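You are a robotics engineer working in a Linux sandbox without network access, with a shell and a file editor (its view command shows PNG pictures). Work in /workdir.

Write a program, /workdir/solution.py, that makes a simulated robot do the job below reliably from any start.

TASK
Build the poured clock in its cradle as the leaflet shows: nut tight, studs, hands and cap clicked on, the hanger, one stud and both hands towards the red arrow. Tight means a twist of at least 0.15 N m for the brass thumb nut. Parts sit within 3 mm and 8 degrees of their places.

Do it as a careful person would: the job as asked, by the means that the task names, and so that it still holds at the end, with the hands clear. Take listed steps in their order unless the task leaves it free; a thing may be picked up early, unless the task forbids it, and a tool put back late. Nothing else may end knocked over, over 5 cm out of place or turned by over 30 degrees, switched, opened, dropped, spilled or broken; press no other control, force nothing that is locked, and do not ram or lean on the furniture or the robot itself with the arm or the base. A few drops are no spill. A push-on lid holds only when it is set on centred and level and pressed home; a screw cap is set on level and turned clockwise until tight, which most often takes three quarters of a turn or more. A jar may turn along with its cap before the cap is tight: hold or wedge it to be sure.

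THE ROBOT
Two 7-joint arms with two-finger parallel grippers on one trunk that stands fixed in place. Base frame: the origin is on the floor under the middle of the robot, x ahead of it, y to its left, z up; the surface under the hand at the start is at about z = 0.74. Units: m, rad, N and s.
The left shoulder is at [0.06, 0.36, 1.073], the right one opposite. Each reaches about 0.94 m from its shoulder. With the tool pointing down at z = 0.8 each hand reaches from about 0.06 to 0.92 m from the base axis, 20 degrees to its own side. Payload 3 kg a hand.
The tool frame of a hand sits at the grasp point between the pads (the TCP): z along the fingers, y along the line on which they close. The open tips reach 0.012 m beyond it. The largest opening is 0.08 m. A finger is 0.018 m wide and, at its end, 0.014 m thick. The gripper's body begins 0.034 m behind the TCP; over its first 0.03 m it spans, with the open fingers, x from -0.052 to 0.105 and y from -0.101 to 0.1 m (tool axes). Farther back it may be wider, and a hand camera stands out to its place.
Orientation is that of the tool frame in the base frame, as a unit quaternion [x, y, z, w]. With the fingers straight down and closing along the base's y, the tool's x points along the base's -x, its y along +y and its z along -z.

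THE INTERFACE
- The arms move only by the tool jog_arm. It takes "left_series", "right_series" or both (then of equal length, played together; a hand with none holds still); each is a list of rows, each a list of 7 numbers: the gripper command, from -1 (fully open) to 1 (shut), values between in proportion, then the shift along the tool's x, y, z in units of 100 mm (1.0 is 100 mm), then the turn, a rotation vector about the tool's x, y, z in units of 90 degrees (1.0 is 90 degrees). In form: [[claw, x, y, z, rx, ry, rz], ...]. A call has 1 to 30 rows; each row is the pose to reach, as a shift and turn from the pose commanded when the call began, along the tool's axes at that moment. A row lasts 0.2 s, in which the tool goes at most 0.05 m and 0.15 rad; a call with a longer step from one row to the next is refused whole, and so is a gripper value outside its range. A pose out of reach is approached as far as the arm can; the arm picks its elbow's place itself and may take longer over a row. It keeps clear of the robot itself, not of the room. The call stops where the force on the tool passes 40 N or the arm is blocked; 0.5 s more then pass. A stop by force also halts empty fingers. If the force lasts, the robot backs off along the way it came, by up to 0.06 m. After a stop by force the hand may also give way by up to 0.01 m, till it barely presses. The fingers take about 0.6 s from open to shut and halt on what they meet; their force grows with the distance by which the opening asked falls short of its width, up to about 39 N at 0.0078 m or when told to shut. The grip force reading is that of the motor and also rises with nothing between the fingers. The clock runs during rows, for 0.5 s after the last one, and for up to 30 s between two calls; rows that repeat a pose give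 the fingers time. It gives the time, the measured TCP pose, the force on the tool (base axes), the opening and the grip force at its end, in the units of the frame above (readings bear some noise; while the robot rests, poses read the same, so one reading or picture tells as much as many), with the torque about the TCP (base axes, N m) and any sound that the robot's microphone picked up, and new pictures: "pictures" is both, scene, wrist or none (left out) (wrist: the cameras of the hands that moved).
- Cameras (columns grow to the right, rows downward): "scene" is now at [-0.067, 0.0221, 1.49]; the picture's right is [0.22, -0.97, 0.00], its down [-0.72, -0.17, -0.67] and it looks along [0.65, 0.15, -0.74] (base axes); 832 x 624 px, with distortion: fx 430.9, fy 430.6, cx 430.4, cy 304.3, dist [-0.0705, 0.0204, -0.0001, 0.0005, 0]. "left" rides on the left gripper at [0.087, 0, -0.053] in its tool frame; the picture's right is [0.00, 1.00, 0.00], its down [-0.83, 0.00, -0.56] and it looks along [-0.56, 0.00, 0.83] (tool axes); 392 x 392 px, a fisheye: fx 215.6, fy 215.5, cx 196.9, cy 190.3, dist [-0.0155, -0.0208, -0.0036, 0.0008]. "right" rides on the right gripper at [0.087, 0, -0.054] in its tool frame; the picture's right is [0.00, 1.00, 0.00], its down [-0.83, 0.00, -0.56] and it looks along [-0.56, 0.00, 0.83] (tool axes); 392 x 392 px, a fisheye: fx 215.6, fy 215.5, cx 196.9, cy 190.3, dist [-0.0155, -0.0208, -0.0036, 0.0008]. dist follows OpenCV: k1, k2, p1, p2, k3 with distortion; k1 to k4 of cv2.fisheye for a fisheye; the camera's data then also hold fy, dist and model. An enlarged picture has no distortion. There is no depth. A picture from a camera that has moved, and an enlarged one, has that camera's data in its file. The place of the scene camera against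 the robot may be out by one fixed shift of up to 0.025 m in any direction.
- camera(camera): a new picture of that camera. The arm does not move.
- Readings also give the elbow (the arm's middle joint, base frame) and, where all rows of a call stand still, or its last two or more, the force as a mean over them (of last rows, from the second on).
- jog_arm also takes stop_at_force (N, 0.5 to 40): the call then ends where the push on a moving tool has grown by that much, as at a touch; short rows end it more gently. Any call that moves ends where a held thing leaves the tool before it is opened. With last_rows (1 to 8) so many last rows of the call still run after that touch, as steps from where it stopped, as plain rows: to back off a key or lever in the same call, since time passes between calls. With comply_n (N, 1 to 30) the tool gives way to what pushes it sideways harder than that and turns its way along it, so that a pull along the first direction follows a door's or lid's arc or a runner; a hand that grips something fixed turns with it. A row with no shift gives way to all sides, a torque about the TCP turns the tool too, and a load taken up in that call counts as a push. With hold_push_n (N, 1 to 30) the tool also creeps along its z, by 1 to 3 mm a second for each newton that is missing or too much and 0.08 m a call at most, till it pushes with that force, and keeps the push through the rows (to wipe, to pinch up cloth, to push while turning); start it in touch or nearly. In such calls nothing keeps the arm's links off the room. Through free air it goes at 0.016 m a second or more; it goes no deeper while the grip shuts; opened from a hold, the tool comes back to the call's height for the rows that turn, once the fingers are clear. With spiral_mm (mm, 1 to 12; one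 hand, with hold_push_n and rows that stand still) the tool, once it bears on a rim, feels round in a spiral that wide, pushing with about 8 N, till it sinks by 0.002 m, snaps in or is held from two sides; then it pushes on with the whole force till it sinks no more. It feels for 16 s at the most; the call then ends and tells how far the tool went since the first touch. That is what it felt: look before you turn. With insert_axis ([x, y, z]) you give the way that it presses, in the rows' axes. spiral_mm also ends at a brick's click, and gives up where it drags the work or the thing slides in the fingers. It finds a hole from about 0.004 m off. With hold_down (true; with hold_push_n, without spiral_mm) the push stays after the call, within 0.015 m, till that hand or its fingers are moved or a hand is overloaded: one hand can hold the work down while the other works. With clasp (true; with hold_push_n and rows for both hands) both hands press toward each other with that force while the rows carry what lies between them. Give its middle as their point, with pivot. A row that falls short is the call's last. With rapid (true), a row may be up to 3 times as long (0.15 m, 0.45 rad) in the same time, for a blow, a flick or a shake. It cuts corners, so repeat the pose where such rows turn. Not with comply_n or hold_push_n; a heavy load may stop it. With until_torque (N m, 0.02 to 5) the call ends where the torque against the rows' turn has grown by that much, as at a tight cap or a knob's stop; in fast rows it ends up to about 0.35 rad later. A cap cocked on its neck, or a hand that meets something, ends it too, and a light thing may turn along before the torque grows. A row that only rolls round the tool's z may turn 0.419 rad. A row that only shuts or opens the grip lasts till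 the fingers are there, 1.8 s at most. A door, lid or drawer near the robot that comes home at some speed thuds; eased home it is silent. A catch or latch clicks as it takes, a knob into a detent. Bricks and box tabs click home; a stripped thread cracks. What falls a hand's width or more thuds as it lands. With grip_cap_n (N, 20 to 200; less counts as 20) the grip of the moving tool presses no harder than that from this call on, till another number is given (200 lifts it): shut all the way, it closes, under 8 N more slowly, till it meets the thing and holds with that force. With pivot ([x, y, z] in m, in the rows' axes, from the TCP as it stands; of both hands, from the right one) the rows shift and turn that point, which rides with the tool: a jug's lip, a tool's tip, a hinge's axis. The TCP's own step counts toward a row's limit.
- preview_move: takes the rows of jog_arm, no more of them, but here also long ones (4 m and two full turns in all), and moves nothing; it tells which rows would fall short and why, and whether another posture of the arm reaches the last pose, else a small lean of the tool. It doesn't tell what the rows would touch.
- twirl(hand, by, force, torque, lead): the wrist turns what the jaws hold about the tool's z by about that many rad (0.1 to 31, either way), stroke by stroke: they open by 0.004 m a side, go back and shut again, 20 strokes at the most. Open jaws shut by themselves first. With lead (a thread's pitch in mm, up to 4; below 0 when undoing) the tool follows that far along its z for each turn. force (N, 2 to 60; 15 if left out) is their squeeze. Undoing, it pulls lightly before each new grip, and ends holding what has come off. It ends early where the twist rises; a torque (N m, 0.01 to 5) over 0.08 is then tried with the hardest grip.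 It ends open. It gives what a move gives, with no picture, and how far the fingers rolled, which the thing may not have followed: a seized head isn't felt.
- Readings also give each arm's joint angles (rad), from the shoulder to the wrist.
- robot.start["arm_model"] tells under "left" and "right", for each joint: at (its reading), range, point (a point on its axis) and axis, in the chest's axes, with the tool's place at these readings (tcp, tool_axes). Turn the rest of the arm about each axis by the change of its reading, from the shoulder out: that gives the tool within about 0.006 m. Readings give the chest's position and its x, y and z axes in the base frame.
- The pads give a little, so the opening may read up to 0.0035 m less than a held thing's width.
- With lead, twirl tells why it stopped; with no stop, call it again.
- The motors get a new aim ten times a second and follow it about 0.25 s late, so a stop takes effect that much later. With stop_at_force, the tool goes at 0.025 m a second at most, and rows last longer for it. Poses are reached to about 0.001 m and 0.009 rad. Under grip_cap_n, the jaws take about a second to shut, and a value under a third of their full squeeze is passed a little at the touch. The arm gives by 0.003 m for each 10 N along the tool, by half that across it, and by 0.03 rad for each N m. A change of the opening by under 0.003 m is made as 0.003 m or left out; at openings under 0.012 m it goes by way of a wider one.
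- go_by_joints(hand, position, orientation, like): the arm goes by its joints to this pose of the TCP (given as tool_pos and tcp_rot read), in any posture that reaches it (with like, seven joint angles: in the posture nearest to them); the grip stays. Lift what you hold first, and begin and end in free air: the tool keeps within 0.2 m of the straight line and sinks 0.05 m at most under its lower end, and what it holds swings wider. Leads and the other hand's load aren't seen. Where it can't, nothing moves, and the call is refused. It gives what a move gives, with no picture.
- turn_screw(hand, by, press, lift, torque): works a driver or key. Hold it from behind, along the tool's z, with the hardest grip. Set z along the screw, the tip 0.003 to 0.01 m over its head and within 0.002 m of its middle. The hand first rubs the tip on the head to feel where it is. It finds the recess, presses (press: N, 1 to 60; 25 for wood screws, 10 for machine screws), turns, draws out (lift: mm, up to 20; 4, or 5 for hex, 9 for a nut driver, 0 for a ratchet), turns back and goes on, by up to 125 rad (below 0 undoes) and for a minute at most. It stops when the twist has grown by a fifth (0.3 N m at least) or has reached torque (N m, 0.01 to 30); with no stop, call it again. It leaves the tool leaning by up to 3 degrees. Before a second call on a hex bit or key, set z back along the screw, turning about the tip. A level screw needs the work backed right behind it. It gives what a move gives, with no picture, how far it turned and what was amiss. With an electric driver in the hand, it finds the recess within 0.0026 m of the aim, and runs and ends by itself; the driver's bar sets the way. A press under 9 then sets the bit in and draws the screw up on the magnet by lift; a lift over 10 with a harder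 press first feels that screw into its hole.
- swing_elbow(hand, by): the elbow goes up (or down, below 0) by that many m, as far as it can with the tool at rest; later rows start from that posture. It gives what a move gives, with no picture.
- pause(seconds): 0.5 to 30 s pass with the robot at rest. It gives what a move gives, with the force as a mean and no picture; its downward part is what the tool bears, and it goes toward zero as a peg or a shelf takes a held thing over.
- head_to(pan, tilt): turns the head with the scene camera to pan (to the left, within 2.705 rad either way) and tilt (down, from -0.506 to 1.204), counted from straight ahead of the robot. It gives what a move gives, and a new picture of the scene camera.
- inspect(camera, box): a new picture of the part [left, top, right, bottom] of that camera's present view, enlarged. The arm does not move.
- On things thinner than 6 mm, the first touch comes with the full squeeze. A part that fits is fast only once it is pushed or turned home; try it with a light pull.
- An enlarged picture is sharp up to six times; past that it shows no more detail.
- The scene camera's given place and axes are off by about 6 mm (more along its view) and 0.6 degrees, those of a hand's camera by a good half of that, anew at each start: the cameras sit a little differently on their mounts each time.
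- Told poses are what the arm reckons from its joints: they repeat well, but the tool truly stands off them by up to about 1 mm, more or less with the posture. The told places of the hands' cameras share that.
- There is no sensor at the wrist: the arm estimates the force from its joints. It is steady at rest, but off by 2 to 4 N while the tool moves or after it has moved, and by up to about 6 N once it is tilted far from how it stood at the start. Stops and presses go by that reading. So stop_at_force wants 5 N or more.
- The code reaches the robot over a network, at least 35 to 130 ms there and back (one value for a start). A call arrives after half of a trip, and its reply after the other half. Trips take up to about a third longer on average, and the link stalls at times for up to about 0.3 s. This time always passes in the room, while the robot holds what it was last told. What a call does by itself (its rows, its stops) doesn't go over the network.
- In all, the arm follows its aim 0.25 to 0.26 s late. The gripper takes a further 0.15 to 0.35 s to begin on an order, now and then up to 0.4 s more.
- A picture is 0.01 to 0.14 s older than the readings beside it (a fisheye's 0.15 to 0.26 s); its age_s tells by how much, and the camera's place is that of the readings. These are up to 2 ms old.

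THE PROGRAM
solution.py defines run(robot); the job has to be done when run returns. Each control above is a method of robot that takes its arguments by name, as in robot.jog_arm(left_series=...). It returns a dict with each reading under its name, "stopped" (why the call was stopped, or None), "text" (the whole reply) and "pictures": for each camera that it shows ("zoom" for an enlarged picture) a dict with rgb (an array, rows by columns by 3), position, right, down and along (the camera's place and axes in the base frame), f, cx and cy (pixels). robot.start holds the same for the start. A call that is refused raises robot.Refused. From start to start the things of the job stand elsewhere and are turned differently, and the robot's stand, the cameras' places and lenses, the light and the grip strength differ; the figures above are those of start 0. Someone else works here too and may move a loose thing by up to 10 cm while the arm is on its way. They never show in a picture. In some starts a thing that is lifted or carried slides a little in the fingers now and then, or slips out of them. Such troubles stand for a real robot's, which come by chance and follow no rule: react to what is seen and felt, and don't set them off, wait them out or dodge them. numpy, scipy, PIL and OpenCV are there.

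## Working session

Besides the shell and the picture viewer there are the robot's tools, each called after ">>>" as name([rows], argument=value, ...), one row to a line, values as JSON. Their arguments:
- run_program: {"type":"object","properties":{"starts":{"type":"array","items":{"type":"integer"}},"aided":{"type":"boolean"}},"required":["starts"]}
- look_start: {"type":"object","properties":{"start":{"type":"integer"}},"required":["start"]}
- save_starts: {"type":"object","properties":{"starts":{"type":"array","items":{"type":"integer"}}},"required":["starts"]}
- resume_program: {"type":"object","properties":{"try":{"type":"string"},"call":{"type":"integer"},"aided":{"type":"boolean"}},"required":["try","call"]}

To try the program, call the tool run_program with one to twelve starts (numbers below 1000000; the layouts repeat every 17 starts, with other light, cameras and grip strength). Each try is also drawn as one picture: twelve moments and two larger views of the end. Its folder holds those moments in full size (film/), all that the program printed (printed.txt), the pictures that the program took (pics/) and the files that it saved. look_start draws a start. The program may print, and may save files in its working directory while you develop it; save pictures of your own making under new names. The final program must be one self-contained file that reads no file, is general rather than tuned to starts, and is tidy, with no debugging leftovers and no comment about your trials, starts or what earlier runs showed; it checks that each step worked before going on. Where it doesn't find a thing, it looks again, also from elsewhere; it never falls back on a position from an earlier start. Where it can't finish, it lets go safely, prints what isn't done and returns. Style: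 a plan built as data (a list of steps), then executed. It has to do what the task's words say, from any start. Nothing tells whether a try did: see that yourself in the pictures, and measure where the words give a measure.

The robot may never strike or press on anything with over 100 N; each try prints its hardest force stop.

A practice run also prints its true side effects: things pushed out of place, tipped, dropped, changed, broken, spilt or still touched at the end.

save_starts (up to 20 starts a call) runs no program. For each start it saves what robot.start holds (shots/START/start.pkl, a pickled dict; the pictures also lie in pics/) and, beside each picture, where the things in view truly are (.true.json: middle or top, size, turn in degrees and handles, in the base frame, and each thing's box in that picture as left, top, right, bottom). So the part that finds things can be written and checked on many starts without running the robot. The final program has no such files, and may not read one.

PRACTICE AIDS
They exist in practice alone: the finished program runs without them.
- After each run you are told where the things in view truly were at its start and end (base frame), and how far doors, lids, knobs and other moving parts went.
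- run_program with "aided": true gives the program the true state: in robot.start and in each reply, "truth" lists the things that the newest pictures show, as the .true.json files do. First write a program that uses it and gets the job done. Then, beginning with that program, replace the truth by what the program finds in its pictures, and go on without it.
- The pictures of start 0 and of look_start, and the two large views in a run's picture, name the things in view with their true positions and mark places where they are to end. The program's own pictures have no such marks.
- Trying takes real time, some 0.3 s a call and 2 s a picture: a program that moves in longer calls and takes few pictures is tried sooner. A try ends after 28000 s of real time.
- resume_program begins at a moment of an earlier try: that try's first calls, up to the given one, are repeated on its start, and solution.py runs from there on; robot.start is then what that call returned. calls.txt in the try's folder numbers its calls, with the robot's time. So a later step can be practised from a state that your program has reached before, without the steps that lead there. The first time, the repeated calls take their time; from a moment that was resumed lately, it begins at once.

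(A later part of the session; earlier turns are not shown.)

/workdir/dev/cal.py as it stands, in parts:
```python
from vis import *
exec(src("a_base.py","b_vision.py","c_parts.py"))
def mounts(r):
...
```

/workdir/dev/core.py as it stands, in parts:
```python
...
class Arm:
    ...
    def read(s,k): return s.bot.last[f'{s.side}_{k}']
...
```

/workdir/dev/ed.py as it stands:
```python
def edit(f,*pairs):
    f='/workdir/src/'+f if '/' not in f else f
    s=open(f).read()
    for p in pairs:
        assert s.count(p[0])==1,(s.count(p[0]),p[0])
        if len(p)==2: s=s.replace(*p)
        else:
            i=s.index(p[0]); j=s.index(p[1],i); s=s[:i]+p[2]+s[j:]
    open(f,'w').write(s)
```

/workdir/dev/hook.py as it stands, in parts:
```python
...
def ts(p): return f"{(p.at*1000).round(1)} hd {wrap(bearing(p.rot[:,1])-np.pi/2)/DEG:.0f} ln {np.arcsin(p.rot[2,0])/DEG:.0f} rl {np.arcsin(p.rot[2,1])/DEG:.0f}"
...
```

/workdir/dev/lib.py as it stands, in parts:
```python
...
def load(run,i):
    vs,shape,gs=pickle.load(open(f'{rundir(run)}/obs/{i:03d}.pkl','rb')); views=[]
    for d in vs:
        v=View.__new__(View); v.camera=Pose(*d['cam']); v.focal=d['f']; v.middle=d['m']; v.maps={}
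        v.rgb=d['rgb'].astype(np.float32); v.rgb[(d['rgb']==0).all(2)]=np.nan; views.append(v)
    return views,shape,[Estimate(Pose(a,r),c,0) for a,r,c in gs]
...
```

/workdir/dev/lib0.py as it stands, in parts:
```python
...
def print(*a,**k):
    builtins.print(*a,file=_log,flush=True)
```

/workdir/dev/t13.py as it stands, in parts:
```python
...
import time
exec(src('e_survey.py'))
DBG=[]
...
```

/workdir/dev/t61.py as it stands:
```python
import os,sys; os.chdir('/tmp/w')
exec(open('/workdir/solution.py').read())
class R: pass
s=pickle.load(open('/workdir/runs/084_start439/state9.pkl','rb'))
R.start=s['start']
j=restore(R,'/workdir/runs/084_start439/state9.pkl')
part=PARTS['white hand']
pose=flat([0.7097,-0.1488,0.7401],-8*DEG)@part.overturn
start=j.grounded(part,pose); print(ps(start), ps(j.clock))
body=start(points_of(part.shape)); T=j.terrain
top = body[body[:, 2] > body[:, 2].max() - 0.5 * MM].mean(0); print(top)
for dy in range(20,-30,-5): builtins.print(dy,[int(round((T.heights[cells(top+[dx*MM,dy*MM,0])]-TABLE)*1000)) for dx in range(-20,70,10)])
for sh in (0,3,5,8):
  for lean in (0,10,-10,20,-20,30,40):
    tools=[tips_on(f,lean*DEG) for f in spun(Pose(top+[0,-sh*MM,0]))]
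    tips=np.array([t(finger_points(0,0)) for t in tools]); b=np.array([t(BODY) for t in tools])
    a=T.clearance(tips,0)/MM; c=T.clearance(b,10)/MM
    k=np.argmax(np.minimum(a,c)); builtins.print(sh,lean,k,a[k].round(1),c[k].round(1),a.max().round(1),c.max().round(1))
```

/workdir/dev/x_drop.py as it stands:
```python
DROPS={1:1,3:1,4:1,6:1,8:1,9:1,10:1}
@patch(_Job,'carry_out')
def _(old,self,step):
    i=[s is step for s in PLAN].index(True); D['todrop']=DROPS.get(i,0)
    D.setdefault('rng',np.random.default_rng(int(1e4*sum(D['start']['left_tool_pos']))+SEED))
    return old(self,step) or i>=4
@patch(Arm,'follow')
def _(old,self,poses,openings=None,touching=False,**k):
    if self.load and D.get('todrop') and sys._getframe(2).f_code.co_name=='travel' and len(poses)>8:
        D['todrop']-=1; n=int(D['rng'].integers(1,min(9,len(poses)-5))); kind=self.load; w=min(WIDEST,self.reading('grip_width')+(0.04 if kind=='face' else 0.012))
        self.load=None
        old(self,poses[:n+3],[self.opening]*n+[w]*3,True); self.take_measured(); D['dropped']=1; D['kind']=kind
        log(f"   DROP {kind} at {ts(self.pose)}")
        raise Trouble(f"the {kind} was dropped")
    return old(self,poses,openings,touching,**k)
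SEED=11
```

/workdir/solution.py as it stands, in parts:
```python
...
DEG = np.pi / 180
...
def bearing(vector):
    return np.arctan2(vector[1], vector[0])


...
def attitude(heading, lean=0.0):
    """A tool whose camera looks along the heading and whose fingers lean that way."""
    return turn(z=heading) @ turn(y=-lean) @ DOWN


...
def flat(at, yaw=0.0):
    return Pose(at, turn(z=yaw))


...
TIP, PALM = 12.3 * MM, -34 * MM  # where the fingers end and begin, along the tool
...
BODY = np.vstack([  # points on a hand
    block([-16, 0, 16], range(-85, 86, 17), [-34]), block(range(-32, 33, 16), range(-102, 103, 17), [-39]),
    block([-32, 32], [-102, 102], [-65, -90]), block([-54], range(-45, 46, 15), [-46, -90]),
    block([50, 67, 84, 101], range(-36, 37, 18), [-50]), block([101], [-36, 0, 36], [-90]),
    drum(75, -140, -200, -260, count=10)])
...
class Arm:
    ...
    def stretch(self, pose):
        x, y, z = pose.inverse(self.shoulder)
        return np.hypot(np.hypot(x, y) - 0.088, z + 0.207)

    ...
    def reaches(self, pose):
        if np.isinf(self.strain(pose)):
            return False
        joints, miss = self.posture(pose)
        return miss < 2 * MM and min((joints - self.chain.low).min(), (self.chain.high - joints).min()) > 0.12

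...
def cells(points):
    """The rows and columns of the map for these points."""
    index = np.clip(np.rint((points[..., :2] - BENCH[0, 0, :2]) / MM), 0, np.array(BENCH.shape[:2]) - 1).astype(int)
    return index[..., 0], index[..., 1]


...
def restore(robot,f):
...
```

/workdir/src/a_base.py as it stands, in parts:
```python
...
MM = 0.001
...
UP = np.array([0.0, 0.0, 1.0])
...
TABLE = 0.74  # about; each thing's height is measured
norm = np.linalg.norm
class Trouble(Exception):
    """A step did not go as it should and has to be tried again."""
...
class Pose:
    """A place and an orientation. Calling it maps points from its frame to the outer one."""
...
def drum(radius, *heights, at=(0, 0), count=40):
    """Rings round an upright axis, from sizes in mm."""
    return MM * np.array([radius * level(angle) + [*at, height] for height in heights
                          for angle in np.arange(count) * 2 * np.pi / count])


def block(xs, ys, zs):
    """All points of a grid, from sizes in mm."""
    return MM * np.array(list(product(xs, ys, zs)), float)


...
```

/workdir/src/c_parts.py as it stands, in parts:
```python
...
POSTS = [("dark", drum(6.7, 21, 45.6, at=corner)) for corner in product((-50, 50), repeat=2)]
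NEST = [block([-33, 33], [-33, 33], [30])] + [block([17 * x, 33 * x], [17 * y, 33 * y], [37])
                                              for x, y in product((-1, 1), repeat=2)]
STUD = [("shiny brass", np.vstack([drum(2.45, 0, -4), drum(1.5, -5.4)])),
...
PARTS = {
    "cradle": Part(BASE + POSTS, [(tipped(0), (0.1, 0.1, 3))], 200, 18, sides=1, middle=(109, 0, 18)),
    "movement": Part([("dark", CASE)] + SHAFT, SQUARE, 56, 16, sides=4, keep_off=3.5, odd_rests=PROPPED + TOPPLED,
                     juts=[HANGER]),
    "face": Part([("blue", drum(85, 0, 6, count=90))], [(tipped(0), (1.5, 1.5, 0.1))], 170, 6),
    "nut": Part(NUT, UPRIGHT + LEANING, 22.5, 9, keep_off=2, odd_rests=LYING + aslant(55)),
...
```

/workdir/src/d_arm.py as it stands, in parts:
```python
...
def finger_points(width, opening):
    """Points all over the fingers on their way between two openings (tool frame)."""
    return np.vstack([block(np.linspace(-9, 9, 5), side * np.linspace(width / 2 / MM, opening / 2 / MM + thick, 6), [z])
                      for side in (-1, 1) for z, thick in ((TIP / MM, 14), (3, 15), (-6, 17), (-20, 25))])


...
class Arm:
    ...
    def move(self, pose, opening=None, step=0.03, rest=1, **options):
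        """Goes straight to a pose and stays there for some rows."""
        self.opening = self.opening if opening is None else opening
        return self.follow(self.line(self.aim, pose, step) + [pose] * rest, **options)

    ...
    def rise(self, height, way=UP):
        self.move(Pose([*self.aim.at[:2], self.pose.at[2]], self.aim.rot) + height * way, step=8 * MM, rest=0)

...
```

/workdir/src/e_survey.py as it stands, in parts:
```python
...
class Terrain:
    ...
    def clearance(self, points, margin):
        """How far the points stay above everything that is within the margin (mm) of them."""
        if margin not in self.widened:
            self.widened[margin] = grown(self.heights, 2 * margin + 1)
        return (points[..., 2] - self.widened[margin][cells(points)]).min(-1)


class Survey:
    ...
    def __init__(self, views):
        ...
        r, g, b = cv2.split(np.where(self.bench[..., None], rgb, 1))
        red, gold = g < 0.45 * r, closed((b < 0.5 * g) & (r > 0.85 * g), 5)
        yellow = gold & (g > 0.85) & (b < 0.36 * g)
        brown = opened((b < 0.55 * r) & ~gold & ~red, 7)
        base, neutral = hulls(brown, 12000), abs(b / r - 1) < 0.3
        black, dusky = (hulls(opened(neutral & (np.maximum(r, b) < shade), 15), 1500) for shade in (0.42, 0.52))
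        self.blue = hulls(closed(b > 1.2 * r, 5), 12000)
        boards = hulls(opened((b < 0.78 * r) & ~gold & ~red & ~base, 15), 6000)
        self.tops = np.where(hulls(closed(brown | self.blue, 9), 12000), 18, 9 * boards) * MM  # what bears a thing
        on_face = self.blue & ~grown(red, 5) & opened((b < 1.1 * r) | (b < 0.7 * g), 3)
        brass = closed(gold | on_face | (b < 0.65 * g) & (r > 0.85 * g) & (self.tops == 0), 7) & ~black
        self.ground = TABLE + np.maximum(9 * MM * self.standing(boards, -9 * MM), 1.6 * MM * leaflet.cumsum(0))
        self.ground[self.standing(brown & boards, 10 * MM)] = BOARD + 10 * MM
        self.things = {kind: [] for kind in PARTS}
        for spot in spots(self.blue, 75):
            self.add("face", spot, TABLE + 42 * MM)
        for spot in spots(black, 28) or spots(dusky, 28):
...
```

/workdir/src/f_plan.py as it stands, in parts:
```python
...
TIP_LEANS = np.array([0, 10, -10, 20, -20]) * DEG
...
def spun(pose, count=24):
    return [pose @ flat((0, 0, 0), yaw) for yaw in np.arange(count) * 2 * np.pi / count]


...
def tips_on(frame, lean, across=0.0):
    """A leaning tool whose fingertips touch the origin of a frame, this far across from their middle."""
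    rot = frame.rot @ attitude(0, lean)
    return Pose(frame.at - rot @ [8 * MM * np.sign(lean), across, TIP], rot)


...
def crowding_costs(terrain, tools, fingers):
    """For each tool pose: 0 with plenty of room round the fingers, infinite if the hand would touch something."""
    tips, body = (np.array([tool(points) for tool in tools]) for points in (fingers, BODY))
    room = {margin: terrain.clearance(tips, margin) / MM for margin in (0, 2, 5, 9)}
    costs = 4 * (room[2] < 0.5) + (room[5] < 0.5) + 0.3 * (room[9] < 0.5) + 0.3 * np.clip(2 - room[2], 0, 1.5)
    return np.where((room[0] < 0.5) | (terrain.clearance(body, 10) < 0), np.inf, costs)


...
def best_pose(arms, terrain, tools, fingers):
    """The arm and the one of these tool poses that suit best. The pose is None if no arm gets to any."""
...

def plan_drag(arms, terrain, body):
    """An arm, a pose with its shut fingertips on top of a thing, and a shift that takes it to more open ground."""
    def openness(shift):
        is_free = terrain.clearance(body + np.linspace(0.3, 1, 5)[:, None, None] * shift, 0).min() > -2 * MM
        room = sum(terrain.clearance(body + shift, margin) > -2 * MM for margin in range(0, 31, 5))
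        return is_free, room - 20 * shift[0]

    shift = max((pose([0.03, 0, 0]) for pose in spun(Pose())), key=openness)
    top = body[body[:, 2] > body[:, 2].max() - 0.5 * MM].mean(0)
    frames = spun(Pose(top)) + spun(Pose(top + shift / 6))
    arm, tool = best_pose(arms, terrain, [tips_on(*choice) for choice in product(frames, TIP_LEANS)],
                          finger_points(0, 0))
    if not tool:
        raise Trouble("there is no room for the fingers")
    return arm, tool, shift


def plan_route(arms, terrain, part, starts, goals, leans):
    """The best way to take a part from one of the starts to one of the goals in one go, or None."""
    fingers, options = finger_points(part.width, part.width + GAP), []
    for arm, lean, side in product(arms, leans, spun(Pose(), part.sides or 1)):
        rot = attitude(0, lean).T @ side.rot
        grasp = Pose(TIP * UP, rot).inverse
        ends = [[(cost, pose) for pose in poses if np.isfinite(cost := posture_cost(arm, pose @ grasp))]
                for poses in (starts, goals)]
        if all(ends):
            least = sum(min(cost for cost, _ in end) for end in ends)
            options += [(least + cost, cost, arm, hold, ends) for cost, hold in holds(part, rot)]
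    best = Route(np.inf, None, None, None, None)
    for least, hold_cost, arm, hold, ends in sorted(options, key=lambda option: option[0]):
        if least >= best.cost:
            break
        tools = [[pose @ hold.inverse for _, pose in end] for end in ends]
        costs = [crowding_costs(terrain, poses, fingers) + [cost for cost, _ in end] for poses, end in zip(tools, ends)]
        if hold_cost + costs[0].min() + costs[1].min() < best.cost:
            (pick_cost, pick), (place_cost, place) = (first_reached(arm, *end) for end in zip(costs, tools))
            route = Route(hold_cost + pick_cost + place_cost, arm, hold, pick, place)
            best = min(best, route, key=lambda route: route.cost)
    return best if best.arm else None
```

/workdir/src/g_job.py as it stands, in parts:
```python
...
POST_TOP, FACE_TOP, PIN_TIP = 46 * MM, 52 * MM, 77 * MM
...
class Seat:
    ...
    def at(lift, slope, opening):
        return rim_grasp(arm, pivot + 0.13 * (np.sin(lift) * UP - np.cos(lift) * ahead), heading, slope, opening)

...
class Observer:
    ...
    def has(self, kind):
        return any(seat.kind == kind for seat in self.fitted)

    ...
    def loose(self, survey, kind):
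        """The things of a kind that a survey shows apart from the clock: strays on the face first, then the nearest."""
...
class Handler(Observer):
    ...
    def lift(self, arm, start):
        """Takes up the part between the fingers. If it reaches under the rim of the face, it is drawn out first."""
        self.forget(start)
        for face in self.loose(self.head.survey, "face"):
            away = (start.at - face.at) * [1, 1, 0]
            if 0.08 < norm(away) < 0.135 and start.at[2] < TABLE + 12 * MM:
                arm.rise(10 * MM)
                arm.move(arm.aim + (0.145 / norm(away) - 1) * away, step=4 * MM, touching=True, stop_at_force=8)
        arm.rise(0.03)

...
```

```bash
cd /workdir/dev; cat > t60.py <<'EOF'
from ed import edit
edit('f_plan.py',
('''    frames = spun(Pose(top)) + spun(Pose(top + shift / 6))
    arm, tool = best_pose(arms, terrain, [tips_on(*choice) for choice in product(frames, TIP_LEANS)],
                          finger_points(0, 0))
    if not tool:
        raise Trouble("there is no room for the fingers")
    return arm, tool, shift
''','''    for lead in np.linspace(0, 0.3, 7):
        tools = [tips_on(*choice) for choice in product(spun(Pose(top + lead * shift), 36), TIP_LEANS)]
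        arm, tool = best_pose(arms, terrain, tools, finger_points(0, 0))
        if tool:
            return arm, tool, shift
    raise Trouble("there is no room for the fingers")
'''))
EOF
python3 t60.py; cd ..; dev/mk 9 4 084_start439 9
```

```text
=== step 9 at call 802 real 1629s: white hand clicked on, to the arrow
```

>>> resume_program(try="084_start439", call=826, aided=true)

```text
start 439: the program ran to its end; ended at 1800 s after 45 calls; force stops 0; side effects: none; picture: runs/086_start439/film.png
truly, at the start (base frame, m): clock cradle middle [0.727, -0.038, 0.763], turned 79.0 degrees; black clock movement middle [0.56, 0.28, 0.773], turned 158.0 degrees; poured clock face middle [0.734, 0.273, 0.782], turned -78.0 degrees; brass thumb nut middle [0.448, -0.242, 0.744], turned -168.0 degrees; brass hour stud middle [0.687, -0.333, 0.756], turned -61.0 degrees; short yellow hand middle [0.69, -0.235, 0.759], turned -90.0 degrees; long white hand middle [0.699, -0.295, 0.759], turned -90.0 degrees; clock hand board middle [0.728, -0.3, 0.749], turned -90.0 degrees
truly, at the end (base frame, m): clock cradle middle [0.727, -0.038, 0.763], turned 79.0 degrees; poured clock face middle [0.743, -0.039, 0.789], turned -103.0 degrees; brass thumb nut middle [0.743, -0.04, 0.796], turned -173.0 degrees; brass hour stud middle [0.759, 0.03, 0.794], turned -155.0 degrees; brass hour stud middle [0.812, -0.056, 0.794], turned 42.0 degrees; brass hour stud middle [0.673, -0.023, 0.794], turned 133.0 degrees; brass hour stud middle [0.726, -0.109, 0.794], turned 98.0 degrees; short yellow hand middle [0.725, -0.037, 0.805], turned 79.0 degrees; long white hand middle [0.737, -0.152, 0.742], turned 82.0 degrees
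white hand clicked on, to the arrow: there is no room for the fingers
white hand clicked on, to the arrow: there is no room for the fingers
white hand clicked on, to the arrow: there is no room for the fingers
white hand clicked on, to the arrow: there is no room for the fingers
Not done: white hand clicked on, to the arrow; cap clicked on
```

```bash
cd /workdir; python3 - <<'EOF'
s=open('dev/t61.py').read()
s=s[:s.index('for dy in')]+'''
try:
    arm,tool,shift=plan_drag(j.arms,T,body); builtins.print(arm.side,ts(tool),shift)
except Trouble as e: builtins.print(e)
for pose in spun(Pose()):
    shift=pose([0.03,0,0])
    builtins.print((shift*1000).round(),(T.clearance(body + np.linspace(0.3, 1, 5)[:, None, None] * shift, 0).min()*1000).round(1),sum(T.clearance(body + shift, margin) > -2 * MM for margin in range(0, 31, 5)))
'''
open('dev/t62.py','w').write(s)
EOF
python3 dev/t62.py
```

```text
[ 709.7 -148.8  744. ] yaw -8.0 tilt 180.0 [741.  -40.9 739.8] yaw 168.9 tilt 0.0
[ 0.7097 -0.1488  0.744 ]
there is no room for the fingers
[30.  0.  0.] -17.8 0
[29.  8.  0.] -17.8 0
[26. 15.  0.] -51.8 0
[21. 21.  0.] -51.8 0
[15. 26.  0.] -60.5 0
[ 8. 29.  0.] -60.5 0
[ 0. 30.  0.] -59.5 0
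[-8. 29.  0.] -51.8 0
[-15.  26.   0.] -50.8 0
[-21.  21.   0.] -17.8 0
[-26.  15.   0.] -17.8 0
[-29.   8.   0.] -17.8 0
[-30.   0.   0.] 0.0 2
[-29.  -8.   0.] 0.0 3
[-26. -15.   0.] 0.0 3
[-21. -21.   0.] 0.0 2
[-15. -26.   0.] 0.0 1
[ -8. -29.   0.] 0.0 1
[ -0. -30.   0.] -8.0 0
[  8. -29.   0.] 0.0 1
[ 15. -26.   0.] 0.0 1
[ 21. -21.   0.] 0.0 2
[ 26. -15.   0.] 0.0 2
[29. -8.  0.] 0.0 1
```

```bash
cd /workdir/dev; python3 - <<'EOF'
s=open('../src/f_plan.py').read()
a=s.index('def plan_drag'); b=s.index('def plan_route')
s=s[:a]+'''def plan_drag(arms, terrain, body):
    """An arm, a pose with its shut fingertips on top of a thing, and a shift that takes it to more open ground."""
    def openness(shift):
        is_free = terrain.clearance(body + np.linspace(0.1, 1, 10)[:, None, None] * shift, 0).min() > -2 * MM
        room = sum(terrain.clearance(body + shift, margin) > -2 * MM for margin in range(0, 31, 5))
        return is_free, room - 5 * shift[0] - 15 * norm(shift)

    shift = max(np.vstack([drum(length, 0) for length in (30, 55, 80)]), key=openness)
    top, fingers = body[body[:, 2] > body[:, 2].max() - 0.5 * MM].mean(0), finger_points(0, 0)
    for offset in (1, 4, 6.5, 8):
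        tools = [tips_on(frame, lean) for point, lean in product(top + drum(offset, 0, count=12), TIP_LEANS)
                 for frame in spun(Pose(point))]
        at_end = crowding_costs(terrain, [tool + shift for tool in tools], fingers)
        tools = [tool for tool, cost in zip(tools, at_end) if np.isfinite(cost)]
        arm, tool = best_pose(arms, terrain, tools, fingers) if tools else (None, None)
        if tool:
            return arm, tool, shift
    raise Trouble("there is no room for the fingers")


'''+s[b:]
open('../src/f_plan.py','w').write(s)
EOF
cd ..; dev/mk 9 4 084_start439 9; time python3 dev/t62.py | head -3
```

```text
=== step 9 at call 802 real 1629s: white hand clicked on, to the arrow
[ 709.7 -148.8  744. ] yaw -8.0 tilt 180.0 [741.  -40.9 739.8] yaw 168.9 tilt 0.0
[ 0.7097 -0.1488  0.744 ]
right [ 705.7 -155.7  756.3] hd 60 ln 0 rl 0 [-0.0267 -0.0136  0.    ]
real	0m2.004s
user	0m2.019s
sys	0m0.167s
```

>>> resume_program(try="084_start439", call=826, aided=true)

```text
start 439: the program ran to its end; ended at 1936 s after 123 calls; force stops 0; side effects: none; picture: runs/087_start439/film.png
truly, at the start (base frame, m): clock cradle middle [0.727, -0.038, 0.763], turned 79.0 degrees; black clock movement middle [0.56, 0.28, 0.773], turned 158.0 degrees; poured clock face middle [0.734, 0.273, 0.782], turned -78.0 degrees; brass thumb nut middle [0.448, -0.242, 0.744], turned -168.0 degrees; brass hour stud middle [0.687, -0.333, 0.756], turned -61.0 degrees; short yellow hand middle [0.69, -0.235, 0.759], turned -90.0 degrees; long white hand middle [0.699, -0.295, 0.759], turned -90.0 degrees; clock hand board middle [0.728, -0.3, 0.749], turned -90.0 degrees
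truly, at the end (base frame, m): clock cradle middle [0.727, -0.038, 0.763], turned 79.0 degrees; black clock movement middle [0.722, -0.013, 0.801], turned 61.0 degrees; poured clock face middle [0.73, -0.016, 0.795], turned -121.0 degrees; brass thumb nut middle [0.73, -0.018, 0.803], turned 170.0 degrees; brass hour stud middle [0.767, 0.044, 0.805], turned -173.0 degrees; brass hour stud middle [0.79, -0.052, 0.789], turned 24.0 degrees; brass hour stud middle [0.67, 0.019, 0.812], turned 115.0 degrees; brass hour stud middle [0.693, -0.077, 0.795], turned 79.0 degrees; short yellow hand middle [0.716, -0.011, 0.814], turned 61.0 degrees; long white hand middle [0.493, 0.006, 0.742], turned 104.0 degrees
white hand clicked on, to the arrow: the white hand has slipped out of the fingers
white hand clicked on, to the arrow: something is in the way at the white hand
white hand clicked on, to the arrow: something is in the way at the white hand
white hand clicked on, to the arrow: the cradle is not to be made out
Not done: white hand clicked on, to the arrow; cap clicked on
```

```bash
cd /workdir; sed 's/  */ /g; s/\[ /[/g; s/J\[.*//' runs/087_start439/log.txt | grep -v "park\|examine" | cut -c1-165 | head -90
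```

```text
=== step 9 at call 802 real 0s: white hand clicked on, to the arrow
 survey fac:[750 -40] stu:[752 31],[804 -56],[668 -24],[720 -109] yel:[746 -42] whi:[705 -150] cap:[635 -21],[852 -407]
 obs0 fitted<identify s0.93 [709.2 -148.6 741.2] yaw -8.2 tilt 0.9 d[4.1 1. -6.8] || white[737, -152, 742]y172t178 stud[726, -109, 794]y-172t0
 route 0.0s none
 route 1.6s none
 route 0.6s none
 route 0.5s none
 route 3.7s none
 route 7.7s none
811 1660s travel<sight r [723.3 -122.6 840. ] hd 17 ln 0 rl 0 F[0. -2. -1.] w79.6 
812 1666s travel<sight r [715.5 -153. 795.5] hd 140 ln 0 rl 0 F[-0. -2. 2.] w9.6 
 obs2 spot<sight s0.94 [710.2 -149. 744.2] yaw -8.2 tilt 179.0 d[0.9 -0.4 -1. ] || white[737, -152, 742]y172t178 stud[726, -109, 794]y-172t0
814 1670s travel<sight r [704.9 -155.6 783.9] hd 60 ln -0 rl 0 F[1. -1. 2.] w9.6 
 obs3 spot<sight s0.92 [709.9 -148.6 744.2] yaw -8.2 tilt 178.9 d[-0.3 0.4 -0.1] || white[737, -152, 742]y172t178 stud[726, -109, 794]y-172t0
816 1671s grip<close_on r [704.9 -155.7 784. ] hd 60 ln -0 rl 0 F[1. -2. 2.] w0.0 
817 1672s lower<close_on r [705.7 -155.6 767.3] hd 60 ln -0 rl 0 F[1. -1. -0.] w0.0 
818 1674s lower<close_on r [706. -155.6 757.7] hd 60 ln -0 rl 0 F[-1. -0. -0.] w0.0 
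819 1675s grip<close_on r [706. -155.6 757.9] hd 60 ln -0 rl 0 F[-0. -1. -0.] w0.0 
820 1676s lower<drag r [706.2 -155.6 756.9] hd 60 ln -0 rl 0 F[0. -1. 1.] w0.0 stopped in row 5 (right hand): the force on the tool changed 
821 1679s drag<shift_clear r [678.8 -169. 755.5] hd 60 ln -0 rl 0 F[3. -2. 1.] w0.0 
822 1681s rise<drag r [679.1 -168.8 785.4] hd 60 ln -0 rl 0 F[1. -2. -2.] w0.0 
 survey fac:[749 -40] nut:[758 32] stu:[720 -109],[804 -56],[667 -23] yel:[746 -42] whi:[691 -155] cap:[635 -21],[851 -405]
 obs4 fitted<identify s0.93 [695.3 -154.7 741.2] yaw -13.0 tilt 0.8 d[4.8 -0.1 -6.8] || white[723, -161, 742]y167t178 stud[726, -109, 794]y-172t0
 route 0.0s none
 route 1.4s none
 route 0.5s none
 route 0.5s none
 route 3.7s none
 route 7.8s none
833 1718s travel<sight r [708.2 -129.8 840.1] hd 17 ln 0 rl 0 F[0. 0. 1.] w79.6 
834 1723s travel<sight r [702.6 -160.2 790.9] hd 120 ln -10 rl -0 F[1. -0. 0.] w39.6 
 obs6 spot<sight s0.93 [695.9 -155. 743.9] yaw -13.0 tilt 178.9 d[0.5 -0.3 -1.3] || white[723, -161, 742]y167t178 stud[726, -109, 794]y-172t0
836 1728s travel<sight r [691.3 -162.7 778.4] hd 40 ln -10 rl -0 F[2. -2. 2.] w39.6 
 obs7 spot<sight s0.87 [695.8 -154.9 744.2] yaw -13.0 tilt 179.0 d[-0.1 0.1 0.4] || white[723, -161, 742]y167t178 stud[726, -109, 794]y-172t0
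838 1730s grip<close_on r [691.3 -162.7 778.5] hd 40 ln -10 rl -0 F[2. -2. 2.] w29.6 
839 1730s lower<close_on r [692.4 -161.3 761.5] hd 40 ln -10 rl -0 F[2. 0. 3.] w29.6 
840 1732s lower<close_on r [692.8 -160.7 754.1] hd 40 ln -10 rl -0 F[-1. 0. 0.] w29.6 
841 1734s grip<close_on r [692.7 -160.7 754.1] hd 40 ln -10 rl -0 F[-1. 0. 0.] w14.4 
842 1735s rise<lift r [693.2 -160.7 784.3] hd 40 ln -10 rl -0 F[1. -2. 1.] w14.4 
843 1737s travel<set_aside r [638.9 -107.2 840.7] hd 41 ln -5 rl -6 F[-1. -1. 0.] w0.0 stopped in row 6 (right hand): the held thing left the tool; 
 !! stopped in row 6 (right hand): the held thing left the tool; the commanded pose is now the measured one
>>> white hand clicked on, to the arrow: the white hand has slipped out of the fingers
844 1738s let_go<recover r [639.1 -107.5 840.7] hd 41 ln -6 rl -6 F[-0. -2. 0.] w10.0 
845 1740s rise<let_go r [636.9 -104.7 870.1] hd 41 ln -6 rl -6 F[0. -2. 2.] w10.0 
 survey fac:[749 -40] nut:[759 32] stu:[719 -109],[804 -56],[667 -23] yel:[745 -42] whi:[666 -123] cap:[635 -21],[851 -406]
 obs8 fitted<identify s0.92 [669.1 -123.7 761.8] yaw -1.7 tilt 1.2 d[3.6 -0.5 -4.2] || white[697, -123, 763]y178t178 stud[726, -109, 794]y-172t0
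 route 0.0s none
 route 1.5s none
 route 0.5s none
 route 0.5s none
 route 4.6s right cost 7.79 mid [-4. 0. 11.] pick [661.8 -126.5 772.9] hd -2 ln -19 rl 0 place [469. -0. 809.8] hd 0 ln 70 rl -0
856 1770s travel<sight r [664.4 -113.6 839.9] hd 71 ln 0 rl 0 F[1. -2. -0.] w80.0 
857 1773s travel<sight r [670.5 -131.5 809.7] hd 78 ln -19 rl -0 F[1. -3. 2.] w36.4 
 obs10 spot<sight s0.91 [669.5 -123.2 765.2] yaw -1.6 tilt 178.5 d[0.3 0.5 -0.6] || white[697, -123, 763]y178t178 stud[726, -109, 794]y-172t0
859 1778s travel<sight r [661.1 -126.8 798. ] hd -1 ln -19 rl 0 F[-1. -2. 2.] w36.4 
 obs11 spot<sight s0.90 [669.5 -122.8 765.2] yaw -1.8 tilt 178.8 d[0. 0.4 0.1] || white[697, -123, 763]y178t178 stud[726, -109, 794]y-172t0
861 1780s grip<close_on r [661.1 -126.7 798.1] hd -2 ln -19 rl 0 F[-0. -2. 2.] w26.4 
862 1781s lower<close_on r [662.1 -122.4 779.7] hd -2 ln -19 rl 0 F[-1. -2. 2.] w26.4 
863 1783s lower<close_on r [662.2 -121.9 775.5] hd -2 ln -19 rl 0 F[0. -1. 3.] w26.4 stopped in row 7 (right hand): the force on the tool changed 
>>> white hand clicked on, to the arrow: something is in the way at the white hand
864 1784s let_go<recover r [662.2 -121.9 775.5] hd -2 ln -19 rl 0 F[0. -1. 2.] w36.4 
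865 1786s rise<let_go r [662.2 -121.7 805.5] hd -2 ln -19 rl 0 F[-0. -2. 1.] w36.4 
 survey fac:[749 -41] nut:[758 31] stu:[804 -56],[667 -24],[720 -109] yel:[746 -42] whi:[666 -123] cap:[635 -21],[851 -406]
 obs12 fitted<identify s0.81 [669.4 -122.4 762.3] yaw -1.7 tilt 0.2 d[2.9 1. -3.7] || white[697, -123, 763]y178t178 stud[726, -109, 794]y-172t0
 route 0.0s none
 route 2.0s none
 route 0.6s none
 route 0.5s none
 route 3.8s right cost 7.76 mid [-4. 0. 11.] pick [661.8 -126.1 773.3] hd -2 ln -20 rl 0 place [469. -0. 809.8] hd 0 ln 70 rl -0
877 1816s travel<sight r [708.7 -97.5 852.5] hd -30 ln 0 rl -0 F[2. -2. 1.] w80.0 
878 1822s travel<sight r [671.4 -130.9 810.2] hd 78 ln -20 rl 0 F[1. -2. 1.] w36.0 
 obs14 spot<sight s0.91 [669.4 -122.7 764.8] yaw -1.9 tilt 178.8 d[0.1 -0.4 -1.5] || white[697, -123, 763]y178t178 stud[726, -109, 794]y-172t0
880 1827s travel<sight r [661.8 -126. 797.8] hd -2 ln -20 rl 0 F[1. -1. 1.] w36.0 
 obs15 spot<sight s0.89 [669.4 -122.8 765.3] yaw -1.8 tilt 178.8 d[0. -0.1 0.4] || white[697, -123, 763]y178t178 stud[726, -109, 794]y-172t0
882 1828s grip<close_on r [661.8 -126.1 797.8] hd -2 ln -20 rl 0 F[1. -1. 1.] w26.4 
883 1829s lower<close_on r [661.8 -121.8 780.9] hd -2 ln -21 rl 0 F[-0. -2. 3.] w26.4 
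884 1831s lower<close_on r [662.1 -122.7 775.4] hd -2 ln -21 rl 0 F[0. -1. 3.] w26.4 stopped in row 7 (right hand): the force on the tool changed 
>>> white hand clicked on, to the arrow: something is in the way at the white hand
885 1833s let_go<recover r [662.1 -122.7 775.4] hd -2 ln -21 rl 0 F[0. -1. 2.] w36.0 
886 1834s rise<let_go r [662.8 -122.9 805.9] hd -2 ln -21 rl 0 F[0. -1. 0.] w36.0 
 survey fac:[750 -40] nut:[759 32] stu:[804 -55],[667 -23],[721 -109] yel:[746 -41] whi:[666 -123] cap:[635 -21],[852 -406]
 obs16 fitted<identify s0.91 [668.8 -123.2 761.8] yaw -1.7 tilt 0.7 d[3.2 -0. -4.2] || white[697, -123, 763]y178t178 stud[726, -108, 794]y-172t0
 route 0.0s none
 route 2.4s none
 route 0.8s none
 route 0.8s none
 route 6.5s right cost 7.81 mid [-4. 0. 11.] pick [661.4 -127. 772.9] hd -2 ln -19 rl 0 place [469. -0. 809.8] hd 0 ln 70 rl -0
897 1870s travel<sight r [683. -94.6 840.6] hd 21 ln 0 rl -0 F[0. -1. 0.] w80.0 
898 1873s travel<sight r [663.7 -122.8 811.1] hd -50 ln 0 rl 0 F[1. 1. 1.] w34.8 
 obs18 spot<sight s0.89 [670.1 -122.8 765.3] yaw -1.7 tilt 179.5 d[1.3 0.4 -0.5] || white[697, -123, 763]y178t178 stud[726, -108, 794]y-172t0
```

```bash
cd /workdir; sed 's/  */ /g; s/\[ /[/g; s/J\[.*//' runs/087_start439/log.txt | grep -v "park\|examine" | cut -c1-165 | sed -n 91,125p; cp runs/087_start439/film.png /tmp/f.png; dev/ob 087_start439 "[8,11,18,19]" 4 400
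```

```text
900 1878s travel<sight r [667.2 -128.1 798.8] hd 30 ln 0 rl -0 F[-0. -0. 2.] w34.8 
 obs19 spot<sight s0.91 [670.1 -122.9 764.9] yaw -1.8 tilt 179.1 d[-0.1 -0. -0.4] || white[697, -123, 763]y178t178 stud[726, -108, 794]y-172t0
902 1879s grip<close_on r [667.2 -128.1 798.8] hd 30 ln 0 rl -0 F[-0. -0. 2.] w24.8 
903 1880s lower<close_on r [668.5 -124.5 780.6] hd 30 ln -0 rl 0 F[-1. -2. 2.] w24.8 
904 1882s lower<close_on r [667.9 -124.4 773.6] hd 30 ln -0 rl 0 F[-0. -3. 2.] w24.8 
905 1883s grip<close_on r [667.9 -124.4 773.7] hd 30 ln -0 rl 0 F[-0. -3. 2.] w14.4 
906 1884s rise<lift r [668.1 -124.3 803.2] hd 30 ln -0 rl 0 F[0. -1. -1.] w14.4 
907 1888s travel<set_aside r [459.8 0.2 801.9] hd 45 ln 0 rl -30 F[-0. -1. 3.] w14.4 
908 1895s lower<set_aside r [460.5 0.8 761.6] hd 45 ln 0 rl -30 F[-1. -1. 2.] w14.4 stopped in row 30 (right hand): the force on the tool change 
909 1897s let_go<set_aside r [461.9 0.3 763.7] hd 45 ln 0 rl -30 F[2. -4. 8.] w23.6 
910 1898s rise<let_go r [449.6 10.7 789.5] hd 45 ln 0 rl -30 F[-2. -1. 0.] w24.4 
 survey fac:[743 -16] stu:[774 44],[684 18],[689 -79],[776 -52] yel:[741 -21] whi:[462 -2] cap:[635 -21],[851 -406]
 obs20 measure_clock<survey_bench s0.53 [741.3 -40.8 740.4] yaw 168.9 tilt 0.0 d[-1.5 -25.1 0.4] || cradle[727, -38, 763]y169t0 face[730, -16, 795]y-31t10
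>>> white hand clicked on, to the arrow: the cradle is not to be made out
>>> Not done: white hand clicked on, to the arrow; cap clicked on
922 1926s let_go<recover r [729.4 11.2 902.9] hd 27 ln 0 rl -0 F[1. -2. 1.] w80.0 
923 1927s rise<let_go r [729.2 10.7 932.8] hd 27 ln 0 rl -0 F[-0. -2. 1.] w80.0 
=== end at call 925 real 278s
```

View /tmp/m.png

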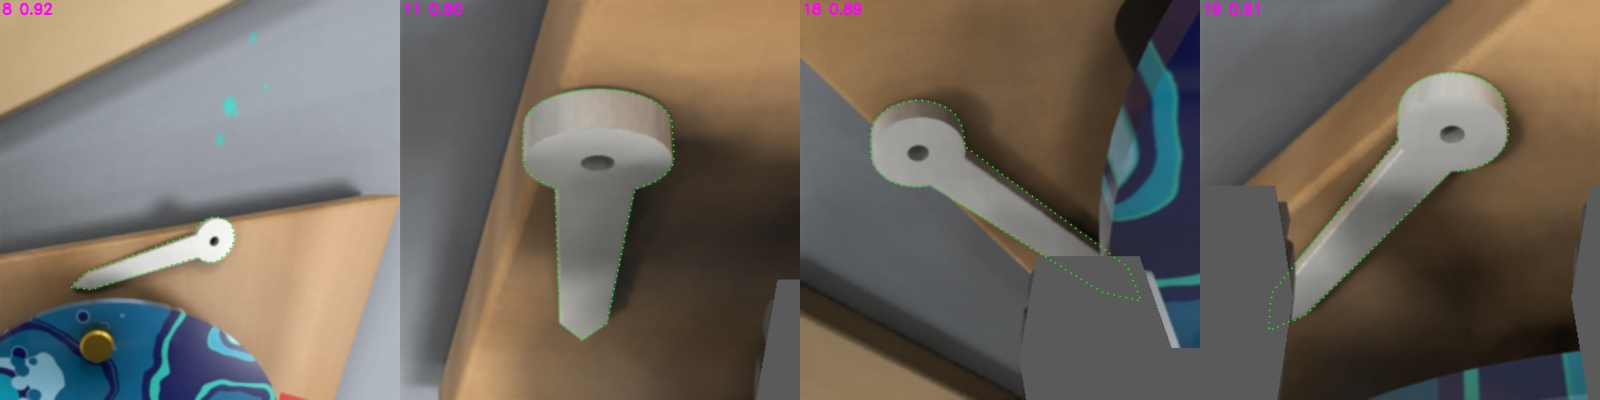

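```bash
cd /workdir/dev; cat > t60.py <<'EOF'
from ed import edit
edit('g_job.py',
('''        for face in self.loose(self.head.survey, "face"):
            away = (start.at - face.at) * [1, 1, 0]
            if 0.08 < norm(away) < 0.135 and start.at[2] < TABLE + 12 * MM:
                arm.rise(10 * MM)
                arm.move(arm.aim + (0.145 / norm(away) - 1) * away, step=4 * MM, touching=True, stop_at_force=8)
''','''        for face in [self.clock + POST_TOP * UP] if self.has("face") else self.loose(self.head.survey, "face"):
            away = min((start(PARTS[arm.load].bulk) - face.at) * [1, 1, 0], key=norm)
            if norm(away) < 0.1 and start.at[2] < face.at[2] - 10 * MM:
                arm.rise(10 * MM)
                arm.move(arm.aim + (0.11 / norm(away) - 1) * away, step=4 * MM, touching=True, stop_at_force=8)
'''))
edit('c_parts.py',
('''NEST = [block([-33, 33], [-33, 33], [30])] + [block([17 * x, 33 * x], [17 * y, 33 * y], [37])
                                              for x, y in product((-1, 1), repeat=2)]''',
'''NEST = [block([-99, 129], [-99, 99], [21]), block([-33, 33], [-33, 33], [30]),
        *(block([17 * x, 33 * x], [17 * y, 33 * y], [37]) for x, y in product((-1, 1), repeat=2))]'''))
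edit('e_survey.py',('12000), 18, 9 * boards)','12000), 21, 9 * boards)'))
EOF
python3 t60.py; cd ..; grep -n "NEST" src/*; grep -h "TRUE" runs/08[34]_*/log.txt | grep -o "[a-z]*\[[0-9]*, -\?[0-9]*, 76[0-9]\]y[-0-9]*t[0-9]*" | head -12; dev/mk 9 10 084_start439 9
```

```text
src/c_parts.py:37:NEST = [block([-99, 129], [-99, 99], [21]), block([-33, 33], [-33, 33], [30]),
src/g_job.py:174:                things, solids = [self.clock], [self.clock(solid) for solid in NEST]
movement[511, 204, 764]y95t0
nut[611, -193, 760]y159t38
movement[505, 276, 764]y164t0
cap[759, -7, 765]y-75t0
movement[595, 304, 764]y-176t0
movement[524, 174, 764]y-110t0
cap[841, -300, 763]y151t0
=== step 9 at call 802 real 1629s: white hand clicked on, to the arrow
```

>>> resume_program(try="084_start439", call=826, aided=true)

```text
start 439: the program ran to its end; ended at 2009 s after 160 calls; force stops 0; side effects: none; picture: runs/088_start439/film.png
truly, at the start (base frame, m): clock cradle middle [0.727, -0.038, 0.763], turned 79.0 degrees; black clock movement middle [0.56, 0.28, 0.773], turned 158.0 degrees; poured clock face middle [0.734, 0.273, 0.782], turned -78.0 degrees; brass thumb nut middle [0.448, -0.242, 0.744], turned -168.0 degrees; brass hour stud middle [0.687, -0.333, 0.756], turned -61.0 degrees; short yellow hand middle [0.69, -0.235, 0.759], turned -90.0 degrees; long white hand middle [0.699, -0.295, 0.759], turned -90.0 degrees; clock hand board middle [0.728, -0.3, 0.749], turned -90.0 degrees
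truly, at the end (base frame, m): clock cradle middle [0.728, -0.038, 0.763], turned 79.0 degrees; black clock movement middle [0.734, -0.038, 0.794], turned 79.0 degrees; poured clock face middle [0.743, -0.039, 0.789], turned -103.0 degrees; brass thumb nut middle [0.743, -0.04, 0.796], turned -173.0 degrees; brass hour stud middle [0.759, 0.03, 0.794], turned -155.0 degrees; brass hour stud middle [0.812, -0.055, 0.794], turned 42.0 degrees; brass hour stud middle [0.674, -0.023, 0.794], turned 133.0 degrees; brass hour stud middle [0.726, -0.108, 0.794], turned 98.0 degrees; short yellow hand middle [0.725, -0.036, 0.805], turned 79.0 degrees; long white hand middle [0.717, -0.035, 0.811], turned 79.0 degrees
white hand clicked on, to the arrow: the white hand has slipped out of the fingers
The clock is built.
```

```bash
cd /workdir; sed 's/  */ /g; s/\[ /[/g; s/J\[.*//' runs/088_start439/log.txt | grep -B8 "slipped" | cut -c1-150; dev/mk 7 6 084_start433 7
```

```text
869 1811s travel<put_down l [457. 4.8 815.6] hd -85 ln -10 rl 41 F[-2. -0. 2.] w14.4 
870 1814s travel<put_down l [447.4 6.8 820.2] hd -30 ln -45 rl 0 F[-3. 0. 1.] w14.4 
 obs11 see_load<put_down s0.18 [-6.9 -0.5 10.2] yaw -3.9 tilt 45.0 d[-0. -0.5 -0.4]
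 obs12 see_load<put_down s0.82 [-7.1 -0.1 10.1] yaw -13.3 tilt 45.0 d[-0.2 -0.1 -0.5]
872 1816s lower<put_down l [449.3 8.6 813. ] hd -40 ln -44 rl 9 F[-2. -1. 2.] w14.4 
873 1818s lower<put_down l [448.1 8.6 804.6] hd -40 ln -44 rl 9 F[-1. -1. 2.] w14.4 
874 1821s put_down<take l [415.1 27.5 788.1] hd -40 ln -44 rl 9 F[2. 0. 3.] w0.0 stopped in row 15 (left hand): the held thing left the tool; 
 !! stopped in row 15 (left hand): the held thing left the tool; the commanded pose is now the measured one
>>> white hand clicked on, to the arrow: the white hand has slipped out of the fingers
=== step 7 at call 609 real 1475s: fourth stud clicked in
```

>>> resume_program(try="084_start433", call=609, aided=true)

```text
start 433: the program ran to its end; ended at 1796 s after 69 calls; force stops 0; side effects: none; picture: runs/089_start433/film.png
truly, at the start (base frame, m): clock cradle middle [0.756, 0.108, 0.763], turned -14.0 degrees; black clock movement middle [0.503, 0.332, 0.768], turned 131.0 degrees; poured clock face middle [0.745, 0.414, 0.782], turned -96.0 degrees; brass thumb nut middle [0.592, -0.136, 0.753], turned -121.0 degrees; brass hour stud middle [0.701, -0.089, 0.756], turned -61.0 degrees; brass hour stud middle [0.863, -0.103, 0.756], turned -124.0 degrees; brass hour stud middle [0.781, -0.284, 0.756], turned 47.0 degrees; brass hour stud middle [0.898, -0.134, 0.747], turned 165.0 degrees; short yellow hand middle [0.681, -0.124, 0.759], turned -89.0 degrees; long white hand middle [0.691, -0.184, 0.759], turned -89.0 degrees; red centre cap middle [0.752, -0.148, 0.753], turned 152.0 degrees; clock hand board middle [0.72, -0.189, 0.749], turned -89.0 degrees; clock face board middle [0.695, 0.42, 0.759], turned -96.0 degrees
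truly, at the end (base frame, m): clock cradle middle [0.755, 0.107, 0.763], turned -14.0 degrees; black clock movement middle [0.753, 0.101, 0.794], turned -12.0 degrees; poured clock face middle [0.751, 0.092, 0.789], turned -104.0 degrees; brass thumb nut middle [0.751, 0.092, 0.796], turned -96.0 degrees; brass hour stud middle [0.768, 0.161, 0.794], turned 92.0 degrees; brass hour stud middle [0.875, 0.0, 0.747], turned -114.0 degrees; brass hour stud middle [0.734, 0.023, 0.794], turned -178.0 degrees; brass hour stud middle [0.682, 0.109, 0.794], turned -170.0 degrees; short yellow hand middle [0.681, -0.124, 0.759], turned -89.0 degrees; long white hand middle [0.691, -0.184, 0.759], turned -89.0 degrees; red centre cap middle [0.752, -0.148, 0.753], turned 152.0 degrees
fourth stud clicked in: there is no room for the fingers
fourth stud clicked in: there is no room for the fingers
fourth stud clicked in: there is no room for the fingers
fourth stud clicked in: there is no room for the fingers
fourth stud clicked in: there is no room for the fingers
fourth stud clicked in: there is no room for the fingers
Not done: fourth stud clicked in; yellow hand clicked on, to the arrow; white hand clicked on, to the arrow; cap clicked on
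```

```bash
cd /workdir; cat > dev/t63.py <<'EOF'
import os,sys; os.chdir('/tmp/w')
exec(open('/workdir/solution.py').read())
class R: pass
F='/workdir/runs/084_start433/state7.pkl'
s=pickle.load(open(F,'rb'))
R.start=s['start']
j=restore(R,F)
part=PARTS['stud']
pose=flat([0.874,-0.001,0.7401],0)@part.overturn
T=j.terrain
top=np.array([0.874,-0.001,0.75])
for dy in range(60,-61,-10): builtins.print(dy,[int(round((T.heights[cells(top+[dx*MM,dy*MM,0])]-TABLE)*1000)) for dx in range(-70,70,10)])
for arm in j.arms:
  for lean in range(0,71,10):
    out=[]
    for dh in (-30,-15,0,15,30):
      h=bearing(top-arm.shoulder)+dh*DEG
      rot=attitude(h,lean*DEG); tool=Pose(top+[0,0,-0.004]-TIP*rot[:,2],rot)
      out.append(f"{arm.stretch(tool):.3f}/{int(arm.reaches(tool))}/{T.clearance(tool(BODY),10)/MM:.0f}")
    builtins.print(arm.side,lean,*out)
EOF
python3 dev/t63.py
```

```text
60 [52, 52, 52, 18, 18, 0, 0, 0, 0, 2, 18, 34, 50, 65]
50 [52, 52, 52, 18, 18, 0, 0, 0, 0, 2, 18, 34, 50, 65]
40 [52, 52, 18, 18, 0, 0, 0, 0, 0, 2, 18, 34, 50, 65]
30 [52, 18, 18, 18, 0, 0, 0, 0, 0, 2, 18, 34, 50, 65]
20 [18, 18, 18, 18, 0, 0, 0, 0, 0, 0, 16, 32, 48, 64]
10 [18, 18, 18, 18, 0, 0, 0, 0, 0, 0, 16, 32, 48, 64]
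0 [18, 18, 18, 0, 0, 0, 0, 14, 0, 0, 16, 32, 48, 64]
-10 [18, 18, 18, 0, 0, 0, 0, 0, 0, 0, 16, 32, 48, 64]
-20 [18, 18, 18, 0, 0, 0, 0, 0, 0, 0, 16, 32, 48, 64]
-30 [0, 0, 18, 0, 0, 0, 0, 0, 0, 0, 16, 32, 48, 64]
-40 [0, 0, 0, 0, 0, 0, 0, 0, 0, 0, 16, 32, 48, 64]
-50 [0, 0, 0, 0, 0, 0, 0, 0, 0, 0, 16, 32, 48, 64]
-60 [0, 0, 0, 0, 0, 0, 0, 0, 0, 0, 14, 30, 46, 62]
left 0 0.810/0/-90 0.810/0/-71 0.810/0/-42 0.810/0/-17 0.810/0/-12
left 10 0.781/0/-77 0.777/0/-55 0.776/0/-23 0.777/0/-2 0.781/0/-3
left 20 0.756/0/-64 0.750/0/-39 0.748/0/-22 0.750/0/-22 0.756/0/-22
left 30 0.738/0/-54 0.730/0/-42 0.728/0/-42 0.730/0/-42 0.738/0/-42
left 40 0.725/0/-63 0.717/0/-63 0.715/0/-63 0.717/0/-63 0.725/0/-63
left 50 0.718/0/-83 0.713/1/-83 0.713/1/-83 0.713/1/-83 0.718/0/-83
left 60 0.715/0/-102 0.714/0/-102 0.719/0/-107 0.714/0/-102 0.715/1/-102
left 70 0.714/0/-120 0.715/0/-120 0.734/0/-120 0.715/0/-120 0.714/0/-120
right 0 0.809/0/-16 0.809/0/-16 0.809/0/-37 0.809/0/-69 0.809/0/-88
right 10 0.780/0/-2 0.776/0/-3 0.775/0/-20 0.776/0/-52 0.780/0/-76
right 20 0.755/0/-22 0.749/0/-22 0.747/0/-9 0.749/0/-36 0.755/0/-63
right 30 0.737/0/-42 0.729/0/-42 0.726/0/-17 0.729/0/-22 0.737/0/-52
right 40 0.724/0/-63 0.716/0/-63 0.714/1/-29 0.716/0/-27 0.724/0/-40
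right 50 0.717/0/-83 0.712/1/-83 0.712/1/-49 0.712/1/-40 0.717/0/-50
right 60 0.714/1/-102 0.713/0/-102 0.718/0/-68 0.713/0/-59 0.714/0/-69
right 70 0.713/0/-120 0.714/0/-120 0.733/0/-86 0.714/0/-86 0.713/0/-87
```

```bash
cd /workdir; cp -r src dev/backup/src_089; sed -i 's/^SEED=.*/SEED=12/' dev/x_drop.py; SAVE=0 EXTRA=dev/x_drop.py dev/mk 99; df -h /workdir | tail -1
```

```text
/dev/vda        252G   22G   60G  27% /
```

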